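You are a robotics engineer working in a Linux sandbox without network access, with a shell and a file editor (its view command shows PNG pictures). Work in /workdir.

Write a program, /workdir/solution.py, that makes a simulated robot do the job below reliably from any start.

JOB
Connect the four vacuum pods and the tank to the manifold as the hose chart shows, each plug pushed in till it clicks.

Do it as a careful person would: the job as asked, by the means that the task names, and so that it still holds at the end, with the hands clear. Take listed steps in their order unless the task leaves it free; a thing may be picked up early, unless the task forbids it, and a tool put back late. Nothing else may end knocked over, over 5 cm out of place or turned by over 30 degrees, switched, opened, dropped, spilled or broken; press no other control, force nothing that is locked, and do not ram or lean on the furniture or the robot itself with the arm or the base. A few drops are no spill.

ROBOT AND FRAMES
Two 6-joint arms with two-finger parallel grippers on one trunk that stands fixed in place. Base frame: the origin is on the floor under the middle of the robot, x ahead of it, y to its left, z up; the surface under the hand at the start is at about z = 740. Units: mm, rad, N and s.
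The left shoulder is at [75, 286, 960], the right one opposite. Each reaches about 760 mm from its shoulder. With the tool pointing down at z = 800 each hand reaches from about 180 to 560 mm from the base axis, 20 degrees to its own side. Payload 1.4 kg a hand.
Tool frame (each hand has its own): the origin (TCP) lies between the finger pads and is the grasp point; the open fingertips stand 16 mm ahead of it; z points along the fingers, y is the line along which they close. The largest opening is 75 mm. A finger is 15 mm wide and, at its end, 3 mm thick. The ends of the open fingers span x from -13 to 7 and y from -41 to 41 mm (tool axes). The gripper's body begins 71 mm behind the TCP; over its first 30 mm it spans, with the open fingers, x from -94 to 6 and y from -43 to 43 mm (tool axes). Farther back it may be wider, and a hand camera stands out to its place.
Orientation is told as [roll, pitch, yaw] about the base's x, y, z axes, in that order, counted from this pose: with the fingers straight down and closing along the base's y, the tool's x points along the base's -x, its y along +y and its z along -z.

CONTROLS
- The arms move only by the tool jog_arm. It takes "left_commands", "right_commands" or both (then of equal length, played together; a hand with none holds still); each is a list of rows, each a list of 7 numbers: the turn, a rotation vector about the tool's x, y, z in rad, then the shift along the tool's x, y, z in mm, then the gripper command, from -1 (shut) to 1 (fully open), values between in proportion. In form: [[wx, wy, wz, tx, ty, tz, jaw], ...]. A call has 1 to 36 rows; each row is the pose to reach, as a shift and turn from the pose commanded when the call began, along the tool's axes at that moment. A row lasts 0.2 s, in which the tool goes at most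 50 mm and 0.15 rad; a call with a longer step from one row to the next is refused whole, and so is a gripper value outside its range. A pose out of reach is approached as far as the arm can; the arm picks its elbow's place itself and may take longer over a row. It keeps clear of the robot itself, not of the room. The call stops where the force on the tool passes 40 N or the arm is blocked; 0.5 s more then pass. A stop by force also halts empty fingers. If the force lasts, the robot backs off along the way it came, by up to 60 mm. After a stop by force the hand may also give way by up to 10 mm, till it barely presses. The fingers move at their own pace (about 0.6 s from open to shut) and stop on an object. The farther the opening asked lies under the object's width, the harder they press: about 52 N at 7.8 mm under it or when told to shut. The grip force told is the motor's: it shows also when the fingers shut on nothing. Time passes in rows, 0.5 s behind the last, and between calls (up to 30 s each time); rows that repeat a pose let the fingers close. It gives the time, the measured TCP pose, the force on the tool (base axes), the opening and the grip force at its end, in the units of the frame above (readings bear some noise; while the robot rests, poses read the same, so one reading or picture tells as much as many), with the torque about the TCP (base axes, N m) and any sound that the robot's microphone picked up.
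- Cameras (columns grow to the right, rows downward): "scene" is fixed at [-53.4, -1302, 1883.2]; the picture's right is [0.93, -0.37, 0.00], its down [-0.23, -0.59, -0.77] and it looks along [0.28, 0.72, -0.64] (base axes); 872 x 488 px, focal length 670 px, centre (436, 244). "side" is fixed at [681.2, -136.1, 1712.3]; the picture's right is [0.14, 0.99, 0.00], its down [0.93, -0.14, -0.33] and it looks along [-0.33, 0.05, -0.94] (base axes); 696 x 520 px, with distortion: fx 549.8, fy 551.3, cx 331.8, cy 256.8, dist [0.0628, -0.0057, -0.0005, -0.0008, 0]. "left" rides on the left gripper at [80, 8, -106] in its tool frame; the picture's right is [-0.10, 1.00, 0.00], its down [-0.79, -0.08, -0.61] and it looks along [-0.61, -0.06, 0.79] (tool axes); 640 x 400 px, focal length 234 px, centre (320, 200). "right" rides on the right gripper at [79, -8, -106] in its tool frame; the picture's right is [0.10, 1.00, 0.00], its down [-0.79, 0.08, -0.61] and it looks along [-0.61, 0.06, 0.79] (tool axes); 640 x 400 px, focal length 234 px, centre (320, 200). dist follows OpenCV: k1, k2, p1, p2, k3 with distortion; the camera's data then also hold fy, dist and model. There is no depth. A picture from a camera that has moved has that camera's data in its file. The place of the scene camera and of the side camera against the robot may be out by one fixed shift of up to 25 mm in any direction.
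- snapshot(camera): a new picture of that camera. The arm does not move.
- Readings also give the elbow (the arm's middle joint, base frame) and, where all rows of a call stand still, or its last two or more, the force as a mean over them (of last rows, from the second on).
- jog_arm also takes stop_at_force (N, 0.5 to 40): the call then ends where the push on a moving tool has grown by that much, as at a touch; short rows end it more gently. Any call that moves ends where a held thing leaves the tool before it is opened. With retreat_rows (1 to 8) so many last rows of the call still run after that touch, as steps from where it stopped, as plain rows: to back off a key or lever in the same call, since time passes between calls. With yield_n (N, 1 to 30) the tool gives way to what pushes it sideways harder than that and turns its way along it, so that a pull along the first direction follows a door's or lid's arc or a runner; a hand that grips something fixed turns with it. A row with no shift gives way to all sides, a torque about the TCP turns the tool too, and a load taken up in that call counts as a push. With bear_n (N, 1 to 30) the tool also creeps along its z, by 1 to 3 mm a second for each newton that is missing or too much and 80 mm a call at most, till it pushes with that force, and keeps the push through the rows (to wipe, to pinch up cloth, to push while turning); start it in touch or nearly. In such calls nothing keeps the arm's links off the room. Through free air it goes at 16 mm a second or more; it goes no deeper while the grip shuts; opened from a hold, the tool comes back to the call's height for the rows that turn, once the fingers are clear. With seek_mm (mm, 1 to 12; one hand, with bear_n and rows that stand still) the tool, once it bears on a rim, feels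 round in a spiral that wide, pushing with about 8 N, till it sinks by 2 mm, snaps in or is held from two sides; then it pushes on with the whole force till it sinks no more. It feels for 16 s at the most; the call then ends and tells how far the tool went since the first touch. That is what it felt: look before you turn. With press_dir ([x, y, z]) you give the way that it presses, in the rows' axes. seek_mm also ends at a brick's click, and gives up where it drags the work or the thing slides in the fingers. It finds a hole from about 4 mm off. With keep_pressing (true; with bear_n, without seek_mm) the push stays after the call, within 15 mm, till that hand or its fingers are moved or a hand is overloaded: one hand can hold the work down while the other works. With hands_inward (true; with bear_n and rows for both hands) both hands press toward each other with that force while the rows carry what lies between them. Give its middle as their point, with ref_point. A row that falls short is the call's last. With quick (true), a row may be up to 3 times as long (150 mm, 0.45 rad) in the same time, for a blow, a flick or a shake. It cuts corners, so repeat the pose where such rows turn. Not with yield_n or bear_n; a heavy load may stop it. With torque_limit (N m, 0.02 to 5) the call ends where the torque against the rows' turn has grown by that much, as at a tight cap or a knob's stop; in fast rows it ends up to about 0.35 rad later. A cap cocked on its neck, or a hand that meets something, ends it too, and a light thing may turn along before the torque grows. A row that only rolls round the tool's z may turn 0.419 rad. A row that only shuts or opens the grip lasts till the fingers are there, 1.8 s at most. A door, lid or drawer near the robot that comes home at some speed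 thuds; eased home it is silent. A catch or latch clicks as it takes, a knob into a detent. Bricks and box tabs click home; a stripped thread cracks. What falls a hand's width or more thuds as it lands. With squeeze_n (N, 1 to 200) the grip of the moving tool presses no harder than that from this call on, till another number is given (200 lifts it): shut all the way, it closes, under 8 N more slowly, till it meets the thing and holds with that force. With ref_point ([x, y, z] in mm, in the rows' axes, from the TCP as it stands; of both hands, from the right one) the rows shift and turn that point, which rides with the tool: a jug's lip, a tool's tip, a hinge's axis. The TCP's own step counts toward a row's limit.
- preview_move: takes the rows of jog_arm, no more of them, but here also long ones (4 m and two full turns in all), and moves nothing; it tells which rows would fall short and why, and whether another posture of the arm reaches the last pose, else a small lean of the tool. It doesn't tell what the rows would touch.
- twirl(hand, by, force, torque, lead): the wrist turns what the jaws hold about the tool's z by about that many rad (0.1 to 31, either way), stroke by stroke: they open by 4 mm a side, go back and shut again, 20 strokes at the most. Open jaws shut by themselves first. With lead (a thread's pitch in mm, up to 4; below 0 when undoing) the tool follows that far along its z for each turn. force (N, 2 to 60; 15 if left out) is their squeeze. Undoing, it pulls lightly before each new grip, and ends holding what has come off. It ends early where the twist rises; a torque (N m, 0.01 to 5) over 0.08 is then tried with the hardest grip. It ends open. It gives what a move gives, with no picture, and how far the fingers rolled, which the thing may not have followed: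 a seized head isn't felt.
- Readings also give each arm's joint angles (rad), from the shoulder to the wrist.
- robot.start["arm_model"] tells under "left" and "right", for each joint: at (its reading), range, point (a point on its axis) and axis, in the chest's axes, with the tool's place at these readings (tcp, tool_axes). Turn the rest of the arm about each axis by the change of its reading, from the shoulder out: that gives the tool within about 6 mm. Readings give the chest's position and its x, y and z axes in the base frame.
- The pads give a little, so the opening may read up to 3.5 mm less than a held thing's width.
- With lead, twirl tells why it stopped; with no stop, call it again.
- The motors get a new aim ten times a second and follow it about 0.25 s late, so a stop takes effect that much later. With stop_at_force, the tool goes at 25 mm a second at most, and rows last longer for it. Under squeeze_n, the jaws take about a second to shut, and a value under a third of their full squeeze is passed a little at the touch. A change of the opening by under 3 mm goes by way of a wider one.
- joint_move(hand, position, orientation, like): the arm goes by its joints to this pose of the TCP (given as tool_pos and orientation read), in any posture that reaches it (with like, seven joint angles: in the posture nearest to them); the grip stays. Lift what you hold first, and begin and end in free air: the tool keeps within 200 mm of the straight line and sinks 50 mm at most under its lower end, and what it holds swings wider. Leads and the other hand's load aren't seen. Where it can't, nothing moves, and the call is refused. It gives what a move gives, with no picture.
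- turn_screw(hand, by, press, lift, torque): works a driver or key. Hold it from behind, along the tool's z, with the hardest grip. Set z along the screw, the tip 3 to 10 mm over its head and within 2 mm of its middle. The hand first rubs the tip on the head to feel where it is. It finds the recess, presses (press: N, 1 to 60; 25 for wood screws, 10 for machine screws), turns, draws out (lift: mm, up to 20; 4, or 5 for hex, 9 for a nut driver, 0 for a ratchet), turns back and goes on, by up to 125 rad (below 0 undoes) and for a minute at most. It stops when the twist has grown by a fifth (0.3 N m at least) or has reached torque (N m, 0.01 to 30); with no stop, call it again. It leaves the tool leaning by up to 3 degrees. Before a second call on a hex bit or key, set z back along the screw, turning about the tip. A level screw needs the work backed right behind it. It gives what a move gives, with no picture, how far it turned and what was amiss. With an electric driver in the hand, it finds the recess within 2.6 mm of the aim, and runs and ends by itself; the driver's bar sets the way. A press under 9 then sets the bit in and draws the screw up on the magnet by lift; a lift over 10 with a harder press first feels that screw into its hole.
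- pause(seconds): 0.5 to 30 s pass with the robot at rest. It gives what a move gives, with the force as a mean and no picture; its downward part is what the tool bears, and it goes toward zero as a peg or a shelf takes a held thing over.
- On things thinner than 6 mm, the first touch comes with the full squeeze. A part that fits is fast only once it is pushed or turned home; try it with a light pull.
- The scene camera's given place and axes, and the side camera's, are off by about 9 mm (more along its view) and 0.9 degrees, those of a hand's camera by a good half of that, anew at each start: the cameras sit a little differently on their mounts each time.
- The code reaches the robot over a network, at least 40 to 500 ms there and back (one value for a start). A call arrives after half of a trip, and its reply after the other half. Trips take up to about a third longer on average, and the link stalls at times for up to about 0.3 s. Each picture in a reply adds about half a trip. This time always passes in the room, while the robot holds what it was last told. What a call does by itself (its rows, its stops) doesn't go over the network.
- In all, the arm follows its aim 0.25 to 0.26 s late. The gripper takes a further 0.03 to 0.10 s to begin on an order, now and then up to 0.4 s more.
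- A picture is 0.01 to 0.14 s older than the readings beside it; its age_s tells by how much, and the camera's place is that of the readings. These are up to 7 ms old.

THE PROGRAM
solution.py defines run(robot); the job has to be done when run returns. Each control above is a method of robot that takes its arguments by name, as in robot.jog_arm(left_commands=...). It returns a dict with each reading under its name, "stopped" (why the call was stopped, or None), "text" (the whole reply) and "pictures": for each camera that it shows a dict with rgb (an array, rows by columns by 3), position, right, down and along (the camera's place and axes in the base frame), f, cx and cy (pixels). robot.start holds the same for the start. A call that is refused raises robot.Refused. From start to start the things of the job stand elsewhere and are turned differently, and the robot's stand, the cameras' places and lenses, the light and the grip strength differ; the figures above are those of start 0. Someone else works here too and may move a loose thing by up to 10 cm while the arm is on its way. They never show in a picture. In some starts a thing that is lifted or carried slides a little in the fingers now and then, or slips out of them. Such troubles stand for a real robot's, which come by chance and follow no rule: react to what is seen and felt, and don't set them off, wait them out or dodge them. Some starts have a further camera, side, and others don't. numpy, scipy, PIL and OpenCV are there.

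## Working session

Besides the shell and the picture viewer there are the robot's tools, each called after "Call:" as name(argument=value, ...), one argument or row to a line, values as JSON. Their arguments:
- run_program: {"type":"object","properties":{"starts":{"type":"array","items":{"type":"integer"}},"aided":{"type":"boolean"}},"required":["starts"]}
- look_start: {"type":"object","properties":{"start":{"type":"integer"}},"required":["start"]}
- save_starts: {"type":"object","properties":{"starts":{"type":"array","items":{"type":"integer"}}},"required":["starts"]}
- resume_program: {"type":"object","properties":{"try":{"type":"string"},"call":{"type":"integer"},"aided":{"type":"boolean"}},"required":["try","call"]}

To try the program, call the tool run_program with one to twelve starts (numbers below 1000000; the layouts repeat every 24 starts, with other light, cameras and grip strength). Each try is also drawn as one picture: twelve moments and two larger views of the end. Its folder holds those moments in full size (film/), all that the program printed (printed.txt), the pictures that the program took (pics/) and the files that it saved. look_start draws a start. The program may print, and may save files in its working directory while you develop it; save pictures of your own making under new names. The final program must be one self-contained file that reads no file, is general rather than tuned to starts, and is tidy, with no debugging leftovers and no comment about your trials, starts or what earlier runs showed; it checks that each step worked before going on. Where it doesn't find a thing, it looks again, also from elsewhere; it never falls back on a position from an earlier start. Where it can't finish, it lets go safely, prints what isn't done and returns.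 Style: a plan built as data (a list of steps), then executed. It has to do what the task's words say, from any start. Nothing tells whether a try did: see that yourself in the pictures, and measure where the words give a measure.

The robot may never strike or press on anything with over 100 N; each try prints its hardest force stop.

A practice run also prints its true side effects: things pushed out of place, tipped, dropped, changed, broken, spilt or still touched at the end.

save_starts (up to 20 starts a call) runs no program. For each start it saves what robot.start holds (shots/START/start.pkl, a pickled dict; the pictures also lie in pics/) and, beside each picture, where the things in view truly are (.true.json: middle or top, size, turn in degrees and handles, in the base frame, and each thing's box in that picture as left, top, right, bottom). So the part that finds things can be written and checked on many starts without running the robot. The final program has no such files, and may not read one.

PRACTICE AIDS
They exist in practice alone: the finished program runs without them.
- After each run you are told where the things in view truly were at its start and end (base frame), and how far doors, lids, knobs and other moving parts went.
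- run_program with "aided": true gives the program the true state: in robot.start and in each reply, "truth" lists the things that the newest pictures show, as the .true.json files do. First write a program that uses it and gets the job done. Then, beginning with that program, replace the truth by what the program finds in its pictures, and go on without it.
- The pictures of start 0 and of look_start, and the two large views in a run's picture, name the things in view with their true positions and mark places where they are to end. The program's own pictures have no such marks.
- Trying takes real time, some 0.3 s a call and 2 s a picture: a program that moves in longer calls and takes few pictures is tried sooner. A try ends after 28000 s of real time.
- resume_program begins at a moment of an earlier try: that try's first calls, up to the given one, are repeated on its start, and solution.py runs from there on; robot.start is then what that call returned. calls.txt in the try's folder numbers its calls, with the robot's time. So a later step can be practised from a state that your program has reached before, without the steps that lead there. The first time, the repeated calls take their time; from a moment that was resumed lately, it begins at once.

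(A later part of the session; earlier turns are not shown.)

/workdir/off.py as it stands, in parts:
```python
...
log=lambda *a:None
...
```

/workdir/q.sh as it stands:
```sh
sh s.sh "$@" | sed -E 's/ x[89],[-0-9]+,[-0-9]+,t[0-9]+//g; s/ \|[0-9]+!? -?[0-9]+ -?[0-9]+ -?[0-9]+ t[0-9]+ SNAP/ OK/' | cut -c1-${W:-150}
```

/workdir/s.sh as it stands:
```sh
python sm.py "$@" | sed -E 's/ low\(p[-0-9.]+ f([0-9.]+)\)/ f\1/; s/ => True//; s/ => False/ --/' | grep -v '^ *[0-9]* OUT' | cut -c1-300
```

Call:
run_program(
  starts=[47,71,95,23,3,51,27,75,49,25,73,1],
  aided=true,
)

```text
start 47: the program ran to its end; ended at 670 s after 481 calls; force stops 2, the hardest at 43 N; side effects: none; picture: runs/033_start47/film.png
truly, at the start (base frame, mm): red hose middle [288.0, -16.0, 744.0]; red hose plug middle [261.0, 244.0, 747.0], turned 98.0 degrees; red hose plug middle [315.0, -277.0, 747.0], turned 91.0 degrees; yellow hose middle [200.0, 57.0, 744.0]; yellow hose plug middle [213.0, 318.0, 747.0], turned 10.0 degrees; yellow hose plug middle [186.0, -205.0, 747.0], turned 144.0 degrees; green hose middle [378.0, 106.0, 744.0]; green hose plug middle [370.0, 368.0, 747.0], turned 132.0 degrees; green hose plug middle [386.0, -156.0, 747.0], turned 62.0 degrees; blue hose middle [312.0, 212.0, 744.0]; blue hose plug middle [300.0, 473.0, 747.0], turned 54.0 degrees; blue hose plug middle [324.0, -50.0, 747.0], turned 118.0 degrees; black hose middle [236.0, 172.0, 744.0]; black hose plug middle [225.0, 434.0, 747.0], turned 130.0 degrees; black hose plug middle [247.0, -89.0, 747.0], turned 65.0 degrees; hose chart middle [634.0, 139.0, 873.0], turned -83.0 degrees
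truly, at the end (base frame, mm): red hose middle [292.0, 71.0, 756.0]; red hose plug middle [407.0, 215.0, 772.0], turned 87.0 degrees; red hose plug middle [407.0, -70.0, 772.0], turned -99.0 degrees; yellow hose middle [286.0, 308.0, 758.0]; yellow hose plug middle [407.0, 445.0, 772.0], turned 90.0 degrees; yellow hose plug middle [407.0, 170.0, 772.0], turned 90.0 degrees; green hose middle [293.0, -25.0, 754.0]; green hose plug middle [407.0, 125.0, 772.0], turned -27.0 degrees; green hose plug middle [406.0, -170.0, 771.0], turned 158.0 degrees; blue hose middle [287.0, 219.0, 754.0]; blue hose plug middle [407.0, 340.0, 772.0], turned 3.0 degrees; blue hose plug middle [407.0, 80.0, 772.0], turned -140.0 degrees; black hose middle [296.0, -100.0, 758.0]; black hose plug middle [407.0, 35.0, 771.0], turned -30.0 degrees; black hose plug middle [407.0, -270.0, 772.0], turned 96.0 degrees

start 71: the program ran to its end; ended at 708 s after 502 calls; force stops 2, the hardest at 43 N; side effects: none; picture: runs/033_start71/film.png
truly, at the start (base frame, mm): red hose middle [288.0, -16.0, 744.0]; red hose plug middle [261.0, 244.0, 747.0], turned 98.0 degrees; red hose plug middle [315.0, -277.0, 747.0], turned 91.0 degrees; yellow hose middle [200.0, 57.0, 744.0]; yellow hose plug middle [213.0, 318.0, 747.0], turned 10.0 degrees; yellow hose plug middle [186.0, -205.0, 747.0], turned 144.0 degrees; green hose middle [378.0, 106.0, 744.0]; green hose plug middle [370.0, 368.0, 747.0], turned 132.0 degrees; green hose plug middle [386.0, -156.0, 747.0], turned 62.0 degrees; blue hose middle [312.0, 212.0, 744.0]; blue hose plug middle [300.0, 473.0, 747.0], turned 54.0 degrees; blue hose plug middle [324.0, -50.0, 747.0], turned 118.0 degrees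; black hose middle [236.0, 172.0, 744.0]; black hose plug middle [225.0, 434.0, 747.0], turned 130.0 degrees; black hose plug middle [247.0, -89.0, 747.0], turned 65.0 degrees; hose chart middle [634.0, 139.0, 873.0], turned -83.0 degrees
truly, at the end (base frame, mm): red hose middle [288.0, 78.0, 754.0]; red hose plug middle [407.0, 215.0, 772.0], turned 82.0 degrees; red hose plug middle [406.0, -70.0, 771.0], turned -154.0 degrees; yellow hose middle [286.0, 308.0, 759.0]; yellow hose plug middle [407.0, 445.0, 772.0], turned 90.0 degrees; yellow hose plug middle [407.0, 170.0, 772.0], turned 90.0 degrees; green hose middle [295.0, -34.0, 756.0]; green hose plug middle [407.0, 125.0, 772.0], turned 87.0 degrees; green hose plug middle [407.0, -170.0, 772.0], turned 153.0 degrees; blue hose middle [286.0, 216.0, 754.0]; blue hose plug middle [406.0, 341.0, 772.0], turned -71.0 degrees; blue hose plug middle [407.0, 80.0, 772.0], turned -134.0 degrees; black hose middle [294.0, -108.0, 757.0]; black hose plug middle [407.0, 35.0, 772.0], turned -58.0 degrees; black hose plug middle [407.0, -270.0, 771.0], turned -144.0 degrees

start 95: the program ran to its end; ended at 821 s after 594 calls; force stops 1, the hardest at 48 N; side effects: none; picture: runs/033_start95/film.png
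truly, at the start (base frame, mm): red hose middle [288.0, -16.0, 744.0]; red hose plug middle [261.0, 244.0, 747.0], turned 98.0 degrees; red hose plug middle [315.0, -277.0, 747.0], turned 91.0 degrees; yellow hose middle [200.0, 57.0, 744.0]; yellow hose plug middle [213.0, 318.0, 747.0], turned 10.0 degrees; yellow hose plug middle [186.0, -205.0, 747.0], turned 144.0 degrees; green hose middle [378.0, 106.0, 744.0]; green hose plug middle [370.0, 368.0, 747.0], turned 132.0 degrees; green hose plug middle [386.0, -156.0, 747.0], turned 62.0 degrees; blue hose middle [312.0, 212.0, 744.0]; blue hose plug middle [301.0, 473.0, 747.0], turned 54.0 degrees; blue hose plug middle [324.0, -50.0, 747.0], turned 118.0 degrees; black hose middle [236.0, 172.0, 744.0]; black hose plug middle [225.0, 434.0, 747.0], turned 130.0 degrees; black hose plug middle [247.0, -89.0, 747.0], turned 65.0 degrees; hose chart middle [634.0, 139.0, 873.0], turned -83.0 degrees
truly, at the end (base frame, mm): red hose middle [292.0, 64.0, 756.0]; red hose plug middle [407.0, 215.0, 772.0], turned -44.0 degrees; red hose plug middle [407.0, -70.0, 773.0], turned 33.0 degrees; yellow hose middle [285.0, 308.0, 755.0]; yellow hose plug middle [406.0, 445.0, 771.0], turned -4.0 degrees; yellow hose plug middle [407.0, 170.0, 772.0], turned -103.0 degrees; green hose middle [290.0, -26.0, 755.0]; green hose plug middle [407.0, 125.0, 772.0], turned -95.0 degrees; green hose plug middle [407.0, -170.0, 772.0], turned 145.0 degrees; blue hose middle [284.0, 210.0, 754.0]; blue hose plug middle [407.0, 340.0, 772.0], turned 46.0 degrees; blue hose plug middle [407.0, 80.0, 772.0], turned -111.0 degrees; black hose middle [291.0, -113.0, 756.0]; black hose plug middle [407.0, 35.0, 772.0], turned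 -31.0 degrees; black hose plug middle [407.0, -270.0, 772.0], turned 161.0 degrees

start 23: the program ran to its end; ended at 816 s after 471 calls; force stops 0; side effects: none; picture: runs/033_start23/film.png
truly, at the start (base frame, mm): red hose middle [288.0, -16.0, 744.0]; red hose plug middle [261.0, 244.0, 747.0], turned 98.0 degrees; red hose plug middle [315.0, -277.0, 747.0], turned 91.0 degrees; yellow hose middle [200.0, 57.0, 744.0]; yellow hose plug middle [213.0, 318.0, 747.0], turned 10.0 degrees; yellow hose plug middle [186.0, -205.0, 747.0], turned 144.0 degrees; green hose middle [378.0, 106.0, 744.0]; green hose plug middle [370.0, 368.0, 747.0], turned 132.0 degrees; green hose plug middle [386.0, -156.0, 747.0], turned 62.0 degrees; blue hose middle [312.0, 212.0, 744.0]; blue hose plug middle [300.0, 473.0, 747.0], turned 54.0 degrees; blue hose plug middle [324.0, -50.0, 747.0], turned 118.0 degrees; black hose middle [236.0, 172.0, 744.0]; black hose plug middle [225.0, 434.0, 747.0], turned 130.0 degrees; black hose plug middle [247.0, -89.0, 747.0], turned 65.0 degrees; hose chart middle [634.0, 139.0, 873.0], turned -83.0 degrees
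truly, at the end (base frame, mm): red hose middle [291.0, 74.0, 756.0]; red hose plug middle [407.0, 215.0, 772.0], turned 86.0 degrees; red hose plug middle [407.0, -70.0, 772.0], turned -137.0 degrees; yellow hose middle [286.0, 308.0, 759.0]; yellow hose plug middle [407.0, 445.0, 772.0], turned 90.0 degrees; yellow hose plug middle [407.0, 170.0, 772.0], turned 90.0 degrees; green hose middle [293.0, -26.0, 754.0]; green hose plug middle [407.0, 125.0, 772.0], turned 81.0 degrees; green hose plug middle [407.0, -170.0, 771.0], turned 159.0 degrees; blue hose middle [286.0, 215.0, 754.0]; blue hose plug middle [407.0, 340.0, 772.0], turned 68.0 degrees; blue hose plug middle [407.0, 80.0, 772.0], turned -111.0 degrees; black hose middle [296.0, -99.0, 758.0]; black hose plug middle [407.0, 35.0, 772.0], turned -25.0 degrees; black hose plug middle [407.0, -270.0, 772.0], turned -132.0 degrees

start 3: the program ran to its end; ended at 855 s after 476 calls; force stops 0; side effects: none; picture: runs/033_start3/film.png
truly, at the start (base frame, mm): red hose middle [305.0, -66.0, 744.0]; red hose plug middle [292.0, 196.0, 747.0], turned 98.0 degrees; red hose plug middle [318.0, -327.0, 747.0], turned 85.0 degrees; yellow hose middle [242.0, -136.0, 744.0]; yellow hose plug middle [184.0, 120.0, 747.0], turned 26.0 degrees; yellow hose plug middle [299.0, -391.0, 747.0], turned 160.0 degrees; green hose middle [378.0, -47.0, 744.0]; green hose plug middle [393.0, 214.0, 747.0], turned 90.0 degrees; green hose plug middle [368.0, -309.0, 747.0], turned 97.0 degrees; blue hose middle [361.0, 156.0, 745.0]; blue hose plug middle [338.0, 417.0, 747.0], turned 103.0 degrees; blue hose plug middle [396.0, -103.0, 748.0], turned -78.0 degrees; black hose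 middle [323.0, 152.0, 744.0]; black hose plug middle [302.0, 413.0, 747.0], turned 134.0 degrees; black hose plug middle [343.0, -109.0, 747.0], turned 65.0 degrees; hose chart middle [647.0, 43.0, 873.0], turned -85.0 degrees
truly, at the end (base frame, mm): red hose middle [289.0, -38.0, 756.0]; red hose plug middle [407.0, 115.0, 772.0], turned 7.0 degrees; red hose plug middle [407.0, -170.0, 772.0], turned 174.0 degrees; yellow hose middle [285.0, 208.0, 756.0]; yellow hose plug middle [407.0, 345.0, 772.0], turned 76.0 degrees; yellow hose plug middle [407.0, 70.0, 772.0], turned 173.0 degrees; green hose middle [297.0, -135.0, 755.0]; green hose plug middle [407.0, 25.0, 771.0], turned 66.0 degrees; green hose plug middle [407.0, -270.0, 772.0], turned 120.0 degrees; blue hose middle [302.0, 72.0, 760.0]; blue hose plug middle [407.0, 240.0, 772.0], turned 87.0 degrees; blue hose plug middle [407.0, -20.0, 772.0], turned -106.0 degrees; black hose middle [297.0, -202.0, 762.0]; black hose plug middle [407.0, -64.0, 772.0], turned -89.0 degrees; black hose plug middle [407.0, -369.0, 772.0], turned -105.0 degrees

start 51: the program ran to its end; ended at 665 s after 435 calls; force stops 1, the hardest at 40 N; side effects: none; picture: runs/033_start51/film.png
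truly, at the start (base frame, mm): red hose middle [305.0, -66.0, 744.0]; red hose plug middle [292.0, 196.0, 747.0], turned 98.0 degrees; red hose plug middle [318.0, -327.0, 747.0], turned 85.0 degrees; yellow hose middle [242.0, -136.0, 744.0]; yellow hose plug middle [184.0, 120.0, 747.0], turned 26.0 degrees; yellow hose plug middle [299.0, -391.0, 747.0], turned 160.0 degrees; green hose middle [378.0, -47.0, 744.0]; green hose plug middle [393.0, 214.0, 747.0], turned 90.0 degrees; green hose plug middle [368.0, -309.0, 747.0], turned 97.0 degrees; blue hose middle [361.0, 156.0, 745.0]; blue hose plug middle [338.0, 417.0, 747.0], turned 103.0 degrees; blue hose plug middle [396.0, -103.0, 748.0], turned -78.0 degrees; black hose middle [323.0, 152.0, 744.0]; black hose plug middle [302.0, 413.0, 747.0], turned 134.0 degrees; black hose plug middle [343.0, -109.0, 747.0], turned 65.0 degrees; hose chart middle [647.0, 43.0, 873.0], turned -85.0 degrees
truly, at the end (base frame, mm): red hose middle [289.0, -38.0, 757.0]; red hose plug middle [407.0, 115.0, 772.0], turned -54.0 degrees; red hose plug middle [407.0, -170.0, 772.0], turned -157.0 degrees; yellow hose middle [285.0, 208.0, 756.0]; yellow hose plug middle [407.0, 345.0, 772.0], turned 88.0 degrees; yellow hose plug middle [407.0, 70.0, 772.0], turned 157.0 degrees; green hose middle [301.0, -120.0, 754.0]; green hose plug middle [406.0, 25.0, 771.0], turned 52.0 degrees; green hose plug middle [407.0, -270.0, 772.0], turned 102.0 degrees; blue hose middle [299.0, 78.0, 757.0]; blue hose plug middle [407.0, 240.0, 772.0], turned 77.0 degrees; blue hose plug middle [407.0, -20.0, 772.0], turned -103.0 degrees; black hose middle [310.0, -189.0, 762.0]; black hose plug middle [407.0, -65.0, 772.0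], turned 94.0 degrees; black hose plug middle [407.0, -370.0, 772.0], turned -100.0 degrees

start 27: the program ran to its end; ended at 628 s after 404 calls; force stops 0; side effects: none; picture: runs/033_start27/film.png
truly, at the start (base frame, mm): red hose middle [305.0, -66.0, 744.0]; red hose plug middle [292.0, 196.0, 747.0], turned 98.0 degrees; red hose plug middle [318.0, -327.0, 747.0], turned 85.0 degrees; yellow hose middle [242.0, -136.0, 744.0]; yellow hose plug middle [184.0, 120.0, 747.0], turned 26.0 degrees; yellow hose plug middle [299.0, -391.0, 747.0], turned 160.0 degrees; green hose middle [378.0, -47.0, 744.0]; green hose plug middle [393.0, 214.0, 747.0], turned 90.0 degrees; green hose plug middle [368.0, -309.0, 747.0], turned 97.0 degrees; blue hose middle [361.0, 156.0, 745.0]; blue hose plug middle [338.0, 417.0, 747.0], turned 103.0 degrees; blue hose plug middle [396.0, -103.0, 748.0], turned -78.0 degrees; black hose middle [323.0, 152.0, 744.0]; black hose plug middle [302.0, 413.0, 747.0], turned 134.0 degrees; black hose plug middle [343.0, -109.0, 747.0], turned 65.0 degrees; hose chart middle [647.0, 43.0, 873.0], turned -85.0 degrees
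truly, at the end (base frame, mm): red hose middle [289.0, -38.0, 757.0]; red hose plug middle [407.0, 115.0, 772.0], turned -77.0 degrees; red hose plug middle [407.0, -170.0, 771.0], turned 154.0 degrees; yellow hose middle [286.0, 207.0, 757.0]; yellow hose plug middle [407.0, 345.0, 772.0], turned -78.0 degrees; yellow hose plug middle [407.0, 70.0, 772.0], turned -92.0 degrees; green hose middle [302.0, -119.0, 754.0]; green hose plug middle [407.0, 25.0, 772.0], turned 74.0 degrees; green hose plug middle [407.0, -270.0, 772.0], turned -82.0 degrees; blue hose middle [298.0, 78.0, 756.0]; blue hose plug middle [407.0, 240.0, 772.0], turned 62.0 degrees; blue hose plug middle [406.0, -21.0, 772.0], turned -126.0 degrees; black hose middle [311.0, -188.0, 762.0]; black hose plug middle [407.0, -65.0, 772.0], turned -103.0 degrees; black hose plug middle [407.0, -369.0, 772.0], turned -109.0 degrees

start 75: the program ran to its end; ended at 684 s after 479 calls; force stops 1, the hardest at 40 N; side effects: none; picture: runs/033_start75/film.png
truly, at the start (base frame, mm): red hose middle [305.0, -66.0, 744.0]; red hose plug middle [292.0, 196.0, 747.0], turned 98.0 degrees; red hose plug middle [318.0, -327.0, 747.0], turned 85.0 degrees; yellow hose middle [241.0, -136.0, 744.0]; yellow hose plug middle [184.0, 120.0, 747.0], turned 26.0 degrees; yellow hose plug middle [299.0, -391.0, 747.0], turned 160.0 degrees; green hose middle [378.0, -47.0, 744.0]; green hose plug middle [393.0, 214.0, 747.0], turned 90.0 degrees; green hose plug middle [368.0, -309.0, 747.0], turned 97.0 degrees; blue hose middle [361.0, 156.0, 745.0]; blue hose plug middle [338.0, 417.0, 747.0], turned 103.0 degrees; blue hose plug middle [396.0, -103.0, 748.0], turned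 -78.0 degrees; black hose middle [323.0, 152.0, 744.0]; black hose plug middle [302.0, 413.0, 747.0], turned 133.0 degrees; black hose plug middle [343.0, -109.0, 747.0], turned 65.0 degrees; hose chart middle [647.0, 43.0, 873.0], turned -85.0 degrees
truly, at the end (base frame, mm): red hose middle [290.0, -40.0, 755.0]; red hose plug middle [407.0, 115.0, 772.0], turned -13.0 degrees; red hose plug middle [407.0, -170.0, 772.0], turned -135.0 degrees; yellow hose middle [285.0, 208.0, 755.0]; yellow hose plug middle [407.0, 345.0, 772.0], turned 17.0 degrees; yellow hose plug middle [407.0, 70.0, 772.0], turned -113.0 degrees; green hose middle [296.0, -135.0, 754.0]; green hose plug middle [406.0, 25.0, 771.0], turned 53.0 degrees; green hose plug middle [406.0, -269.0, 772.0], turned 104.0 degrees; blue hose middle [302.0, 72.0, 759.0]; blue hose plug middle [407.0, 240.0, 772.0], turned 85.0 degrees; blue hose plug middle [407.0, -21.0, 772.0], turned 178.0 degrees; black hose middle [298.0, -202.0, 761.0]; black hose plug middle [407.0, -65.0, 772.0], turned 65.0 degrees; black hose plug middle [407.0, -370.0, 772.0], turned -133.0 degrees

start 49: the program ran to its end; ended at 831 s after 477 calls; force stops 2, the hardest at 44 N; side effects: none; picture: runs/033_start49/film.png
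truly, at the start (base frame, mm): red hose middle [320.0, 62.0, 747.0]; red hose plug middle [379.0, 316.0, 747.0], turned 80.0 degrees; red hose plug middle [263.0, -194.0, 747.0], turned -96.0 degrees; yellow hose middle [235.0, -84.0, 744.0]; yellow hose plug middle [207.0, 176.0, 747.0], turned 34.0 degrees; yellow hose plug middle [264.0, -345.0, 747.0], turned 155.0 degrees; green hose middle [366.0, -62.0, 744.0]; green hose plug middle [372.0, 199.0, 747.0], turned 100.0 degrees; green hose plug middle [363.0, -324.0, 747.0], turned 71.0 degrees; blue hose middle [333.0, -34.0, 744.0]; blue hose plug middle [315.0, 227.0, 747.0], turned 72.0 degrees; blue hose plug middle [320.0, -294.0, 747.0], turned 120.0 degrees; black hose middle [277.0, 89.0, 745.0]; black hose plug middle [279.0, 345.0, 747.0], turned 168.0 degrees; black hose plug middle [351.0, -158.0, 751.0], turned 22.0 degrees; hose chart middle [632.0, -49.0, 873.0], turned -78.0 degrees
truly, at the end (base frame, mm): red hose middle [310.0, -116.0, 756.0]; red hose plug middle [406.0, 64.0, 772.0], turned 81.0 degrees; red hose plug middle [406.0, -220.0, 770.0], turned 171.0 degrees; yellow hose middle [285.0, 158.0, 756.0]; yellow hose plug middle [407.0, 295.0, 772.0], turned 38.0 degrees; yellow hose plug middle [406.0, 20.0, 771.0], turned -163.0 degrees; green hose middle [298.0, -195.0, 757.0]; green hose plug middle [407.0, -25.0, 772.0], turned -68.0 degrees; green hose plug middle [407.0, -320.0, 772.0], turned -166.0 degrees; blue hose middle [304.0, 22.0, 759.0]; blue hose plug middle [407.0, 189.0, 772.0], turned 86.0 degrees; blue hose plug middle [407.0, -70.0, 772.0], turned 169.0 degrees; black hose middle [302.0, -241.0, 760.0]; black hose plug middle [407.0, -115.0, 772.0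], turned 89.0 degrees; black hose plug middle [407.0, -420.0, 772.0], turned 89.0 degrees

start 25: the program ran to its end; ended at 732 s after 465 calls; force stops 0; side effects: none; picture: runs/033_start25/film.png
truly, at the start (base frame, mm): red hose middle [320.0, 62.0, 747.0]; red hose plug middle [379.0, 316.0, 747.0], turned 80.0 degrees; red hose plug middle [263.0, -194.0, 747.0], turned -96.0 degrees; yellow hose middle [235.0, -84.0, 744.0]; yellow hose plug middle [207.0, 176.0, 747.0], turned 34.0 degrees; yellow hose plug middle [264.0, -345.0, 747.0], turned 155.0 degrees; green hose middle [366.0, -62.0, 744.0]; green hose plug middle [372.0, 199.0, 747.0], turned 100.0 degrees; green hose plug middle [363.0, -324.0, 747.0], turned 71.0 degrees; blue hose middle [333.0, -34.0, 744.0]; blue hose plug middle [315.0, 227.0, 747.0], turned 72.0 degrees; blue hose plug middle [320.0, -294.0, 747.0], turned 120.0 degrees; black hose middle [277.0, 89.0, 745.0]; black hose plug middle [279.0, 345.0, 747.0], turned 168.0 degrees; black hose plug middle [351.0, -158.0, 751.0], turned 22.0 degrees; hose chart middle [632.0, -49.0, 873.0], turned -78.0 degrees
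truly, at the end (base frame, mm): red hose middle [300.0, -94.0, 757.0]; red hose plug middle [407.0, 65.0, 771.0], turned 57.0 degrees; red hose plug middle [406.0, -220.0, 771.0], turned -156.0 degrees; yellow hose middle [286.0, 157.0, 755.0]; yellow hose plug middle [407.0, 295.0, 772.0], turned 59.0 degrees; yellow hose plug middle [406.0, 20.0, 771.0], turned 124.0 degrees; green hose middle [299.0, -175.0, 760.0]; green hose plug middle [407.0, -25.0, 772.0], turned -69.0 degrees; green hose plug middle [407.0, -320.0, 772.0], turned -125.0 degrees; blue hose middle [293.0, 35.0, 755.0]; blue hose plug middle [407.0, 190.0, 772.0], turned 63.0 degrees; blue hose plug middle [406.0, -71.0, 772.0], turned 88.0 degrees; black hose middle [307.0, -233.0, 763.0]; black hose plug middle [406.0, -114.0, 771.0], turned 87.0 degrees; black hose plug middle [406.0, -419.0, 772.0], turned 87.0 degrees

start 73: the program ran to its end; ended at 669 s after 446 calls; force stops 0; side effects: none; picture: runs/033_start73/film.png
truly, at the start (base frame, mm): red hose middle [320.0, 62.0, 747.0]; red hose plug middle [379.0, 317.0, 747.0], turned 80.0 degrees; red hose plug middle [263.0, -194.0, 747.0], turned -96.0 degrees; yellow hose middle [235.0, -84.0, 744.0]; yellow hose plug middle [206.0, 176.0, 747.0], turned 34.0 degrees; yellow hose plug middle [264.0, -345.0, 747.0], turned 155.0 degrees; green hose middle [366.0, -62.0, 744.0]; green hose plug middle [372.0, 199.0, 747.0], turned 100.0 degrees; green hose plug middle [363.0, -324.0, 747.0], turned 71.0 degrees; blue hose middle [333.0, -34.0, 744.0]; blue hose plug middle [315.0, 227.0, 747.0], turned 73.0 degrees; blue hose plug middle [320.0, -294.0, 747.0], turned 120.0 degrees; black hose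 middle [277.0, 89.0, 745.0]; black hose plug middle [279.0, 345.0, 747.0], turned 168.0 degrees; black hose plug middle [351.0, -158.0, 751.0], turned 22.0 degrees; hose chart middle [632.0, -49.0, 873.0], turned -78.0 degrees
truly, at the end (base frame, mm): red hose middle [300.0, -91.0, 758.0]; red hose plug middle [406.0, 65.0, 771.0], turned 63.0 degrees; red hose plug middle [407.0, -220.0, 772.0], turned 103.0 degrees; yellow hose middle [285.0, 158.0, 755.0]; yellow hose plug middle [407.0, 295.0, 772.0], turned 63.0 degrees; yellow hose plug middle [407.0, 20.0, 771.0], turned -130.0 degrees; green hose middle [300.0, -176.0, 761.0]; green hose plug middle [407.0, -25.0, 772.0], turned -77.0 degrees; green hose plug middle [407.0, -320.0, 772.0], turned 130.0 degrees; blue hose middle [293.0, 36.0, 755.0]; blue hose plug middle [407.0, 190.0, 772.0], turned 63.0 degrees; blue hose plug middle [406.0, -71.0, 772.0], turned 89.0 degrees; black hose middle [307.0, -234.0, 764.0]; black hose plug middle [406.0, -114.0, 771.0], turned 87.0 degrees; black hose plug middle [407.0, -419.0, 772.0], turned 88.0 degrees

start 1: the program ran to its end; ended at 783 s after 459 calls; force stops 1, the hardest at 40 N; side effects: none; picture: runs/033_start1/film.png
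truly, at the start (base frame, mm): red hose middle [320.0, 62.0, 747.0]; red hose plug middle [379.0, 317.0, 747.0], turned 80.0 degrees; red hose plug middle [263.0, -194.0, 747.0], turned -96.0 degrees; yellow hose middle [235.0, -84.0, 744.0]; yellow hose plug middle [206.0, 176.0, 747.0], turned 34.0 degrees; yellow hose plug middle [264.0, -345.0, 747.0], turned 155.0 degrees; green hose middle [366.0, -62.0, 744.0]; green hose plug middle [372.0, 199.0, 747.0], turned 100.0 degrees; green hose plug middle [363.0, -324.0, 747.0], turned 71.0 degrees; blue hose middle [333.0, -34.0, 744.0]; blue hose plug middle [315.0, 227.0, 747.0], turned 73.0 degrees; blue hose plug middle [320.0, -294.0, 747.0], turned 120.0 degrees; black hose middle [277.0, 89.0, 745.0]; black hose plug middle [279.0, 345.0, 747.0], turned 168.0 degrees; black hose plug middle [351.0, -158.0, 751.0], turned 22.0 degrees; hose chart middle [632.0, -49.0, 873.0], turned -78.0 degrees
truly, at the end (base frame, mm): red hose middle [300.0, -92.0, 757.0]; red hose plug middle [407.0, 65.0, 772.0], turned 65.0 degrees; red hose plug middle [406.0, -220.0, 771.0], turned -163.0 degrees; yellow hose middle [286.0, 158.0, 756.0]; yellow hose plug middle [407.0, 295.0, 772.0], turned 30.0 degrees; yellow hose plug middle [407.0, 20.0, 772.0], turned -97.0 degrees; green hose middle [299.0, -176.0, 760.0]; green hose plug middle [407.0, -25.0, 772.0], turned -27.0 degrees; green hose plug middle [407.0, -320.0, 772.0], turned -131.0 degrees; blue hose middle [292.0, 37.0, 755.0]; blue hose plug middle [407.0, 190.0, 772.0], turned 80.0 degrees; blue hose plug middle [406.0, -71.0, 772.0], turned 84.0 degrees; black hose middle [308.0, -233.0, 763.0]; black hose plug middle [406.0, -114.0, 772.0],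 turned 87.0 degrees; black hose plug middle [407.0, -419.0, 772.0], turned 87.0 degrees
```

```bash
cd /workdir; for k in 47 71 95 23 3 51 27 75 49 25 73 1; do sh q.sh 033_start$k | grep -vE '^[0-9]+@[0-9]+ [a-z]+ [A-Z0-9 ]+ [LR] f[0-9.]+ g1[345]\.[0-9] off[-0-9.]+ (RE[-0-9.]+ )?OK$' | sed -E 's/ \[[A-Z0-9]+ 1[34] [89]\]//g; s/low\(p[-0-9.]+ (f[0-9.]+)\)/\1/g'; done
```

```text
== 033_start47
27@35 green POD 4 R LAY f1.00 g14.1 off-16. --
150@206 red A L Rake LAY MISS MISS --
162@222 red A L LAY f0.62 g13.8 off-20. --
229@313 black TANK R LAY f0.45 g14.0 off-14. --
249@342 black TANK R f0.84 g13.7 off-0.5 |264 1 0 -2 t89 STOPF x1,0,-2,t90 STOPF x1,0,-2,t90 OK
317@428 yellow POD 1 L Rake LAY --
363@487 yellow B L Rake LAY --
 MISS [P4 14 7] 481 669 END [] 25
== 033_start71
130@178 red A L Rake LAY MISS MISS --
142@196 red A L Rake LAY --
154@213 black TANK R LAY f0.59 g14.0 off-15. --
196@279 black IN R Piece LAY f0.83 g4.20 MISS --
241@346 red A L LAY f1.00 g14.4 off-7.5 --
317@445 yellow POD 1 L Rake LAY --
366@506 yellow B L Rake LAY high:None --
380@522 yellow B L Piece LAY f0.81 g4.60 --
 STOPF [IN 14 6] STOPF 502 708 END [] 27
== 033_start95
27@38 green POD 4 R LAY high:None --
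63@94 green POD 4 L Piece LAY f0.63 g3.90 --
210@296 black TANK L LAY f0.65 g4.40 f0.68 BRUSH g13.9 off-9.8 --
249@342 black TANK R f0.81 g14.2 off-1.5 POP, |264! -6 0 -6 t90 x-6,0,-8,t89 STOPb x-6,0,-10,t89 |276! MISS MISS MISS MISS 0 -9 -15 t94 STOPF x-36,-3,
315@427 red A L f0.68 g13.9 off2.68 SNARED STOPr MISS STOPr MISS --
338@454 red A L f0.86 g14.1 off5.33 SNARED f0.85 BRUSH g14.0 off2.67 |370 -3 2 2 t88 x6,0,1,t86 SNAP
443@589 yellow POD 1 L f0.88 g14.0 off1.02 |458! -1 0 2 t97 x2,0,-2,t94 x5,0,-2,t94 SNAP
476@638 yellow B L Rake LAY --
 594 821 END [] 26
== 033_start23
130@221 red A L Rake LAY --
142@241 red A L LAY f0.99 g20.3 MISS f1.00 BRUSH g15.0 off-9.6 --
224@376 black TANK R LAY f0.53 g14.0 off-15. --
247@417 black TANK R f0.84 g14.0 off0.54 |262! 0 0 0 t90 x7,0,1,t89 SNAP
304@515 yellow POD 1 L Rake LAY --
353@598 yellow B L Rake LAY --
 MISS 471 814 END [] 24
== 033_start3
130@221 black TANK R LAY f0.59 g0.10 --
194@343 black TANK R LAY f0.53 g14.1 off-14. --
267@471 yellow POD 1 L Rake LAY --
279@492 yellow POD 1 L f0.55 g14.2 off-1.7 SNARED f0.84 BRUSH STOPr MISS --
304@532 yellow POD 1 L f0.80 g13.9 off-4.0 SNARED f0.92 BRUSH STOPr MISS STOPr MISS --
329@572 yellow POD 1 R Piece LAY f0.86 g4.10 --
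 MISS MISS 476 853 END [] 25
== 033_start51
130@192 black TANK R LAY f0.63 g13.9 off-16. --
200@299 red A R f0.58 g19.7 f0.79 BRUSH g13.9 off-2.6 OK
275@401 yellow POD 1 L Rake LAY --
287@418 yellow POD 1 R LAY f0.94 g13.8 off-2.5 MISS --
 STOPF 435 664 END [] 22
== 033_start27
124@182 black TANK R LAY f0.55 g13.8 off-15. --
244@363 yellow POD 1 L Rake LAY --
256@379 yellow POD 1 R LAY f0.91 g13.9 off-1.5 MISS --
 MISS MISS 404 628 END [] 22
== 033_start75
133@181 black TANK R high:None --
165@232 red POD 3 R f0.85 g13.6 off0.41 |180 0 -1 -2 t91 STOPF x1,-1,-2,t90 SNAP
191@272 black TANK R LAY f0.56 g13.7 off-14. --
264@372 yellow POD 1 L Rake LAY --
276@388 yellow POD 1 L f0.61 g14.2 off-1.5 SNARED f0.83 BRUSH STOPr MISS STOPr MISS --
301@416 yellow POD 1 L f0.87 g14.0 off-3.6 SNARED high:None --
320@439 yellow POD 1 L Piece LAY f0.86 g4.60 --
361@495 yellow B R Rake LAY --
 MISS MISS 479 684 END [] 26
== 033_start49
149@257 blue D R f0.56 g21.9 f0.50 BRUSH g17.6 STOPF f0.32 --
187@316 blue D R f0.41 g14.0 off2.18 SNARED f0.41 BRUSH STOPF MISS --
220@368 blue D R Piece LAY f0.83 g4.70 --
286@477 black IN R f0.61 g14.0 off-1.9 OK MISS
311@522 yellow POD 1 L LAY f0.95 g14.1 off-15. --
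359@602 yellow B R Rake LAY STOPr MISS --
 MISS [P3 14 7] MISS MISS MISS 477 830 END [] 24
== 033_start25
52@78 green C L Piece LAY f0.54 g13.8 --
172@256 blue D L f0.31 --
185@277 blue D L f0.15 --
197@298 blue D L Piece LAY f0.81 --
266@405 blue D L Piece LAY f0.42 --
276@423 blue D R Piece LAY f0.86 g4.30 --
317@483 yellow POD 1 R LAY f0.85 g14.3 off-4.1 --
 MISS MISS MISS MISS 465 731 END [] 26
== 033_start73
155@222 blue D R f0.34 --
168@242 blue D R f0.33 --
181@261 blue D L Piece LAY f0.66 --
254@366 blue D R Piece LAY f0.85 g4.90 --
270@389 blue D R f0.89 g14.2 off-1.5 OK MISS
298@427 yellow POD 1 R LAY f0.84 g13.9 off-4.5 --
 MISS 446 668 END [] 24
== 033_start1
158@257 blue D L f0.35 --
170@279 blue D R Piece LAY f0.76 --
183@303 blue D R high:None --
194@323 black TANK R f0.74 g14.2 off-1.6 |209 0 1 1 t92 x7,0,0,t91 SNAP
251@421 blue D L Piece LAY f0.53 --
264@443 blue D R Piece LAY f0.86 g4.60 --
280@469 blue D R f0.83 g14.0 off-1.1 OK MISS
311@516 yellow POD 1 R LAY f0.86 g14.0 off-3.9 --
 MISS STOPF 459 782 END [] 25
```

```bash
cd /workdir && cat > raw.sh <<'EOF'
awk -v a=$2 -v b=$3 '$1>=a && $1<=b' runs/$(echo $1 | sed 's,/,_start,')/log.txt | sed -E 's/array//g; s/  +/ /g; s/ pitch 0.0 fit 1.00//' | cut -c1-${W:-230}
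EOF
sh raw.sh 033/95 249 316; python tv.py 033/95:249,315
```

```text
249 342 seen black (227 435 85 0.79) (318 -47 -45 0.71); yellow (193 320 80 0.79) (177 -197 -91 0.78) 
249 342 option IN 20.78 6 Plug None
249 342 option TANK 0.00 8 Plug None
249 342 MOVE black TANK right Plug black [318.0 -47.0 747.4] yaw -44.6 pitch 0.0 fit 0.71 0.00
252 348 high black [323.0 -56.0 747.4] yaw -49.2 pitch 0.0 fit 0.73 (0.7330382858376184, 0, 0, False)
254 350 low black [321.3 -53.2 748.8] yaw -50.7 pitch -2.5 fit 0.81 0.00 TRUE 324 -50 748 t86
257 354 down [-0.5 -1.2 0.9] TRUE 321 -54 747 t90
258 355 gap 14.20
259 355 grip black [-1.7 0.0 15.4] yaw -180.0 pitch 44.7 fit 0.81 -> black [ 0.3 0.2 14.6] yaw 180.0 pitch 47.2 fit 0.23 -1.53
260 358 HEARD pop, pop
261 358 aside ['IN', 'TANK'] [ 415.9 -271.0 771.0] black [ 0.3 0.2 14.6] yaw 180.0 pitch 47.2 fit 0.23
264 361 slit False 1 [ 415.9 -271.0 771.0] black [ 0.3 0.3 13.2] yaw 180.0 pitch 43.0 fit 0.17 [-40.6 -0.9 -5.1] REL -40 -2 -5 t96
265 362 near 22 [-0.1 -0.3 0.5] REL -22 0 5 t92
266 364 near 13 [-2.9 0.2 -1.7] REL -17 1 1 t91
267 365 near 6 [-0.3 -2.0 -0.6] REL -7 -2 1 t92
268 366 near -3 [-7.6 -0.7 -4.9] REL -6 0 -6 t90
269 369 push [ 0.4 -0.1 -2.0] REL -6 0 -8 t89
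270 371 STOPPED stopped in row 7 (right hand): the arm was blocked; the commanded pose is now the measured one [([ 380.1, -271.5, 773.1, -0.1, 0.7, 0.1])]
270 371 push [ 0.6 0.1 -3.1] REL -6 0 -10 t89
273 374 aside ['TANK', 'IN'] [ 416.0 -271.0 771.0] black [ 0.3 0.3 13.2] yaw 180.0 pitch 43.0 fit 0.17
276 377 slit False 1 [ 416.0 -271.0 771.0] black [ 0.6 0.3 12.8] yaw 180.0 pitch 42.7 fit 0.20 [-39.7 -0.2 -6.4] REL -39 -1 -7 t92
277 379 MISS [('right', ([ 362.7, -270.6, 783.8, -0.0, 0.8, 0.0]), ([-13.4, 0.2, -6.0]))]
277 379 near 22 [-13.4 0.2 -6.0] REL -37 1 -4 t89
278 380 MISS [('right', ([ 371.7, -270.7, 782.2, -0.0, 0.8, 0.0]), ([-19.6, 2.0, -12.4]))]
278 380 near 13 [-19.6 2.0 -12.4] REL -36 4 -14 t86
279 381 MISS [('right', ([ 378.7, -270.8, 781.1, -0.0, 0.8, 0.0]), ([-25.2, -1.6, -15.1]))]
279 381 near 6 [-25.2 -1.6 -15.1] REL 0 -7 -13 t89
280 382 MISS [('right', ([ 387.7, -270.9, 779.6, -0.0, 0.8, 0.0]), ([-31.3, -3.0, -16.8]))]
280 382 near -3 [-31.3 -3.0 -16.8] REL 0 -9 -15 t94
281 383 STOPPED stopped in row 3 (right hand): the force on the tool passed its limit at 48 N (the readings are from after the stop); the commanded pose is now the measured one [([ 351.6, -274.6, 761.7, -0.0, 0.6, -0.0])]
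281 383 push [-4.8 -0.7 -1.0] REL -36 -3 -22 t82
282 387 push [7.1 0.6 2.0] REL -22 -3 -18 t85
283 391 push [10.5 -0.4 1.3] REL -19 -5 -18 t85
284 394 push [12.2 0.2 2.7] REL -17 -2 -16 t85
287 397 aside ['TANK', 'IN'] [ 416.0 -271.0 771.0] black [ 0.6 0.3 12.8] yaw 180.0 pitch 42.7 fit 0.20
290 400 slit False 0 [ 416.0 -271.0 771.0] black [ 2.2 0.3 11.0] yaw 180.0 pitch 42.5 fit 0.19 [-40.5 -0.0 -5.3] REL -37 0 -6 t93
291 402 near 22 [-3.9 -0.3 -1.2] REL -22 0 5 t92
292 403 near 13 [-1.6 0.1 -1.5] REL -11 1 3 t91
293 404 near 6 [ 0.3 -0.0 1.4] REL -2 0 5 t92
294 405 near -3 [-4.3 -0.2 -2.4] REL 1 0 0 t90
295 408 HEARD snap
295 408 push [6.6 0.8 1.0] snap REL 8 0 0 t91
297 411 MISS [('right', ([ 370.7, -270.3, 880.0, -0.0, 0.8, -0.0]), ([10.1, -1.4, 8.0]))]
297 411 RESULT TANK True True
300 414 seen 
303 416 seen 
306 418 seen 
309 421 seen 
309 421 CHECK ['POD 1', 'A', 'B', 'IN', 'POD 3']
312 424 seen red (277 109 65 0.75) (380 -331 -20 0.57); black ; yellow 
315 427 seen red (277 109 65 0.75) (381 -330 -25 0.70); black ; yellow 
315 427 option POD 3 24.80 8 Plug None
315 427 option A 1.00 8 Plug None
315 427 MOVE red A left Plug red [277.0 109.0 747.4] yaw 64.6 pitch 0.0 fit 0.75 1.00
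```

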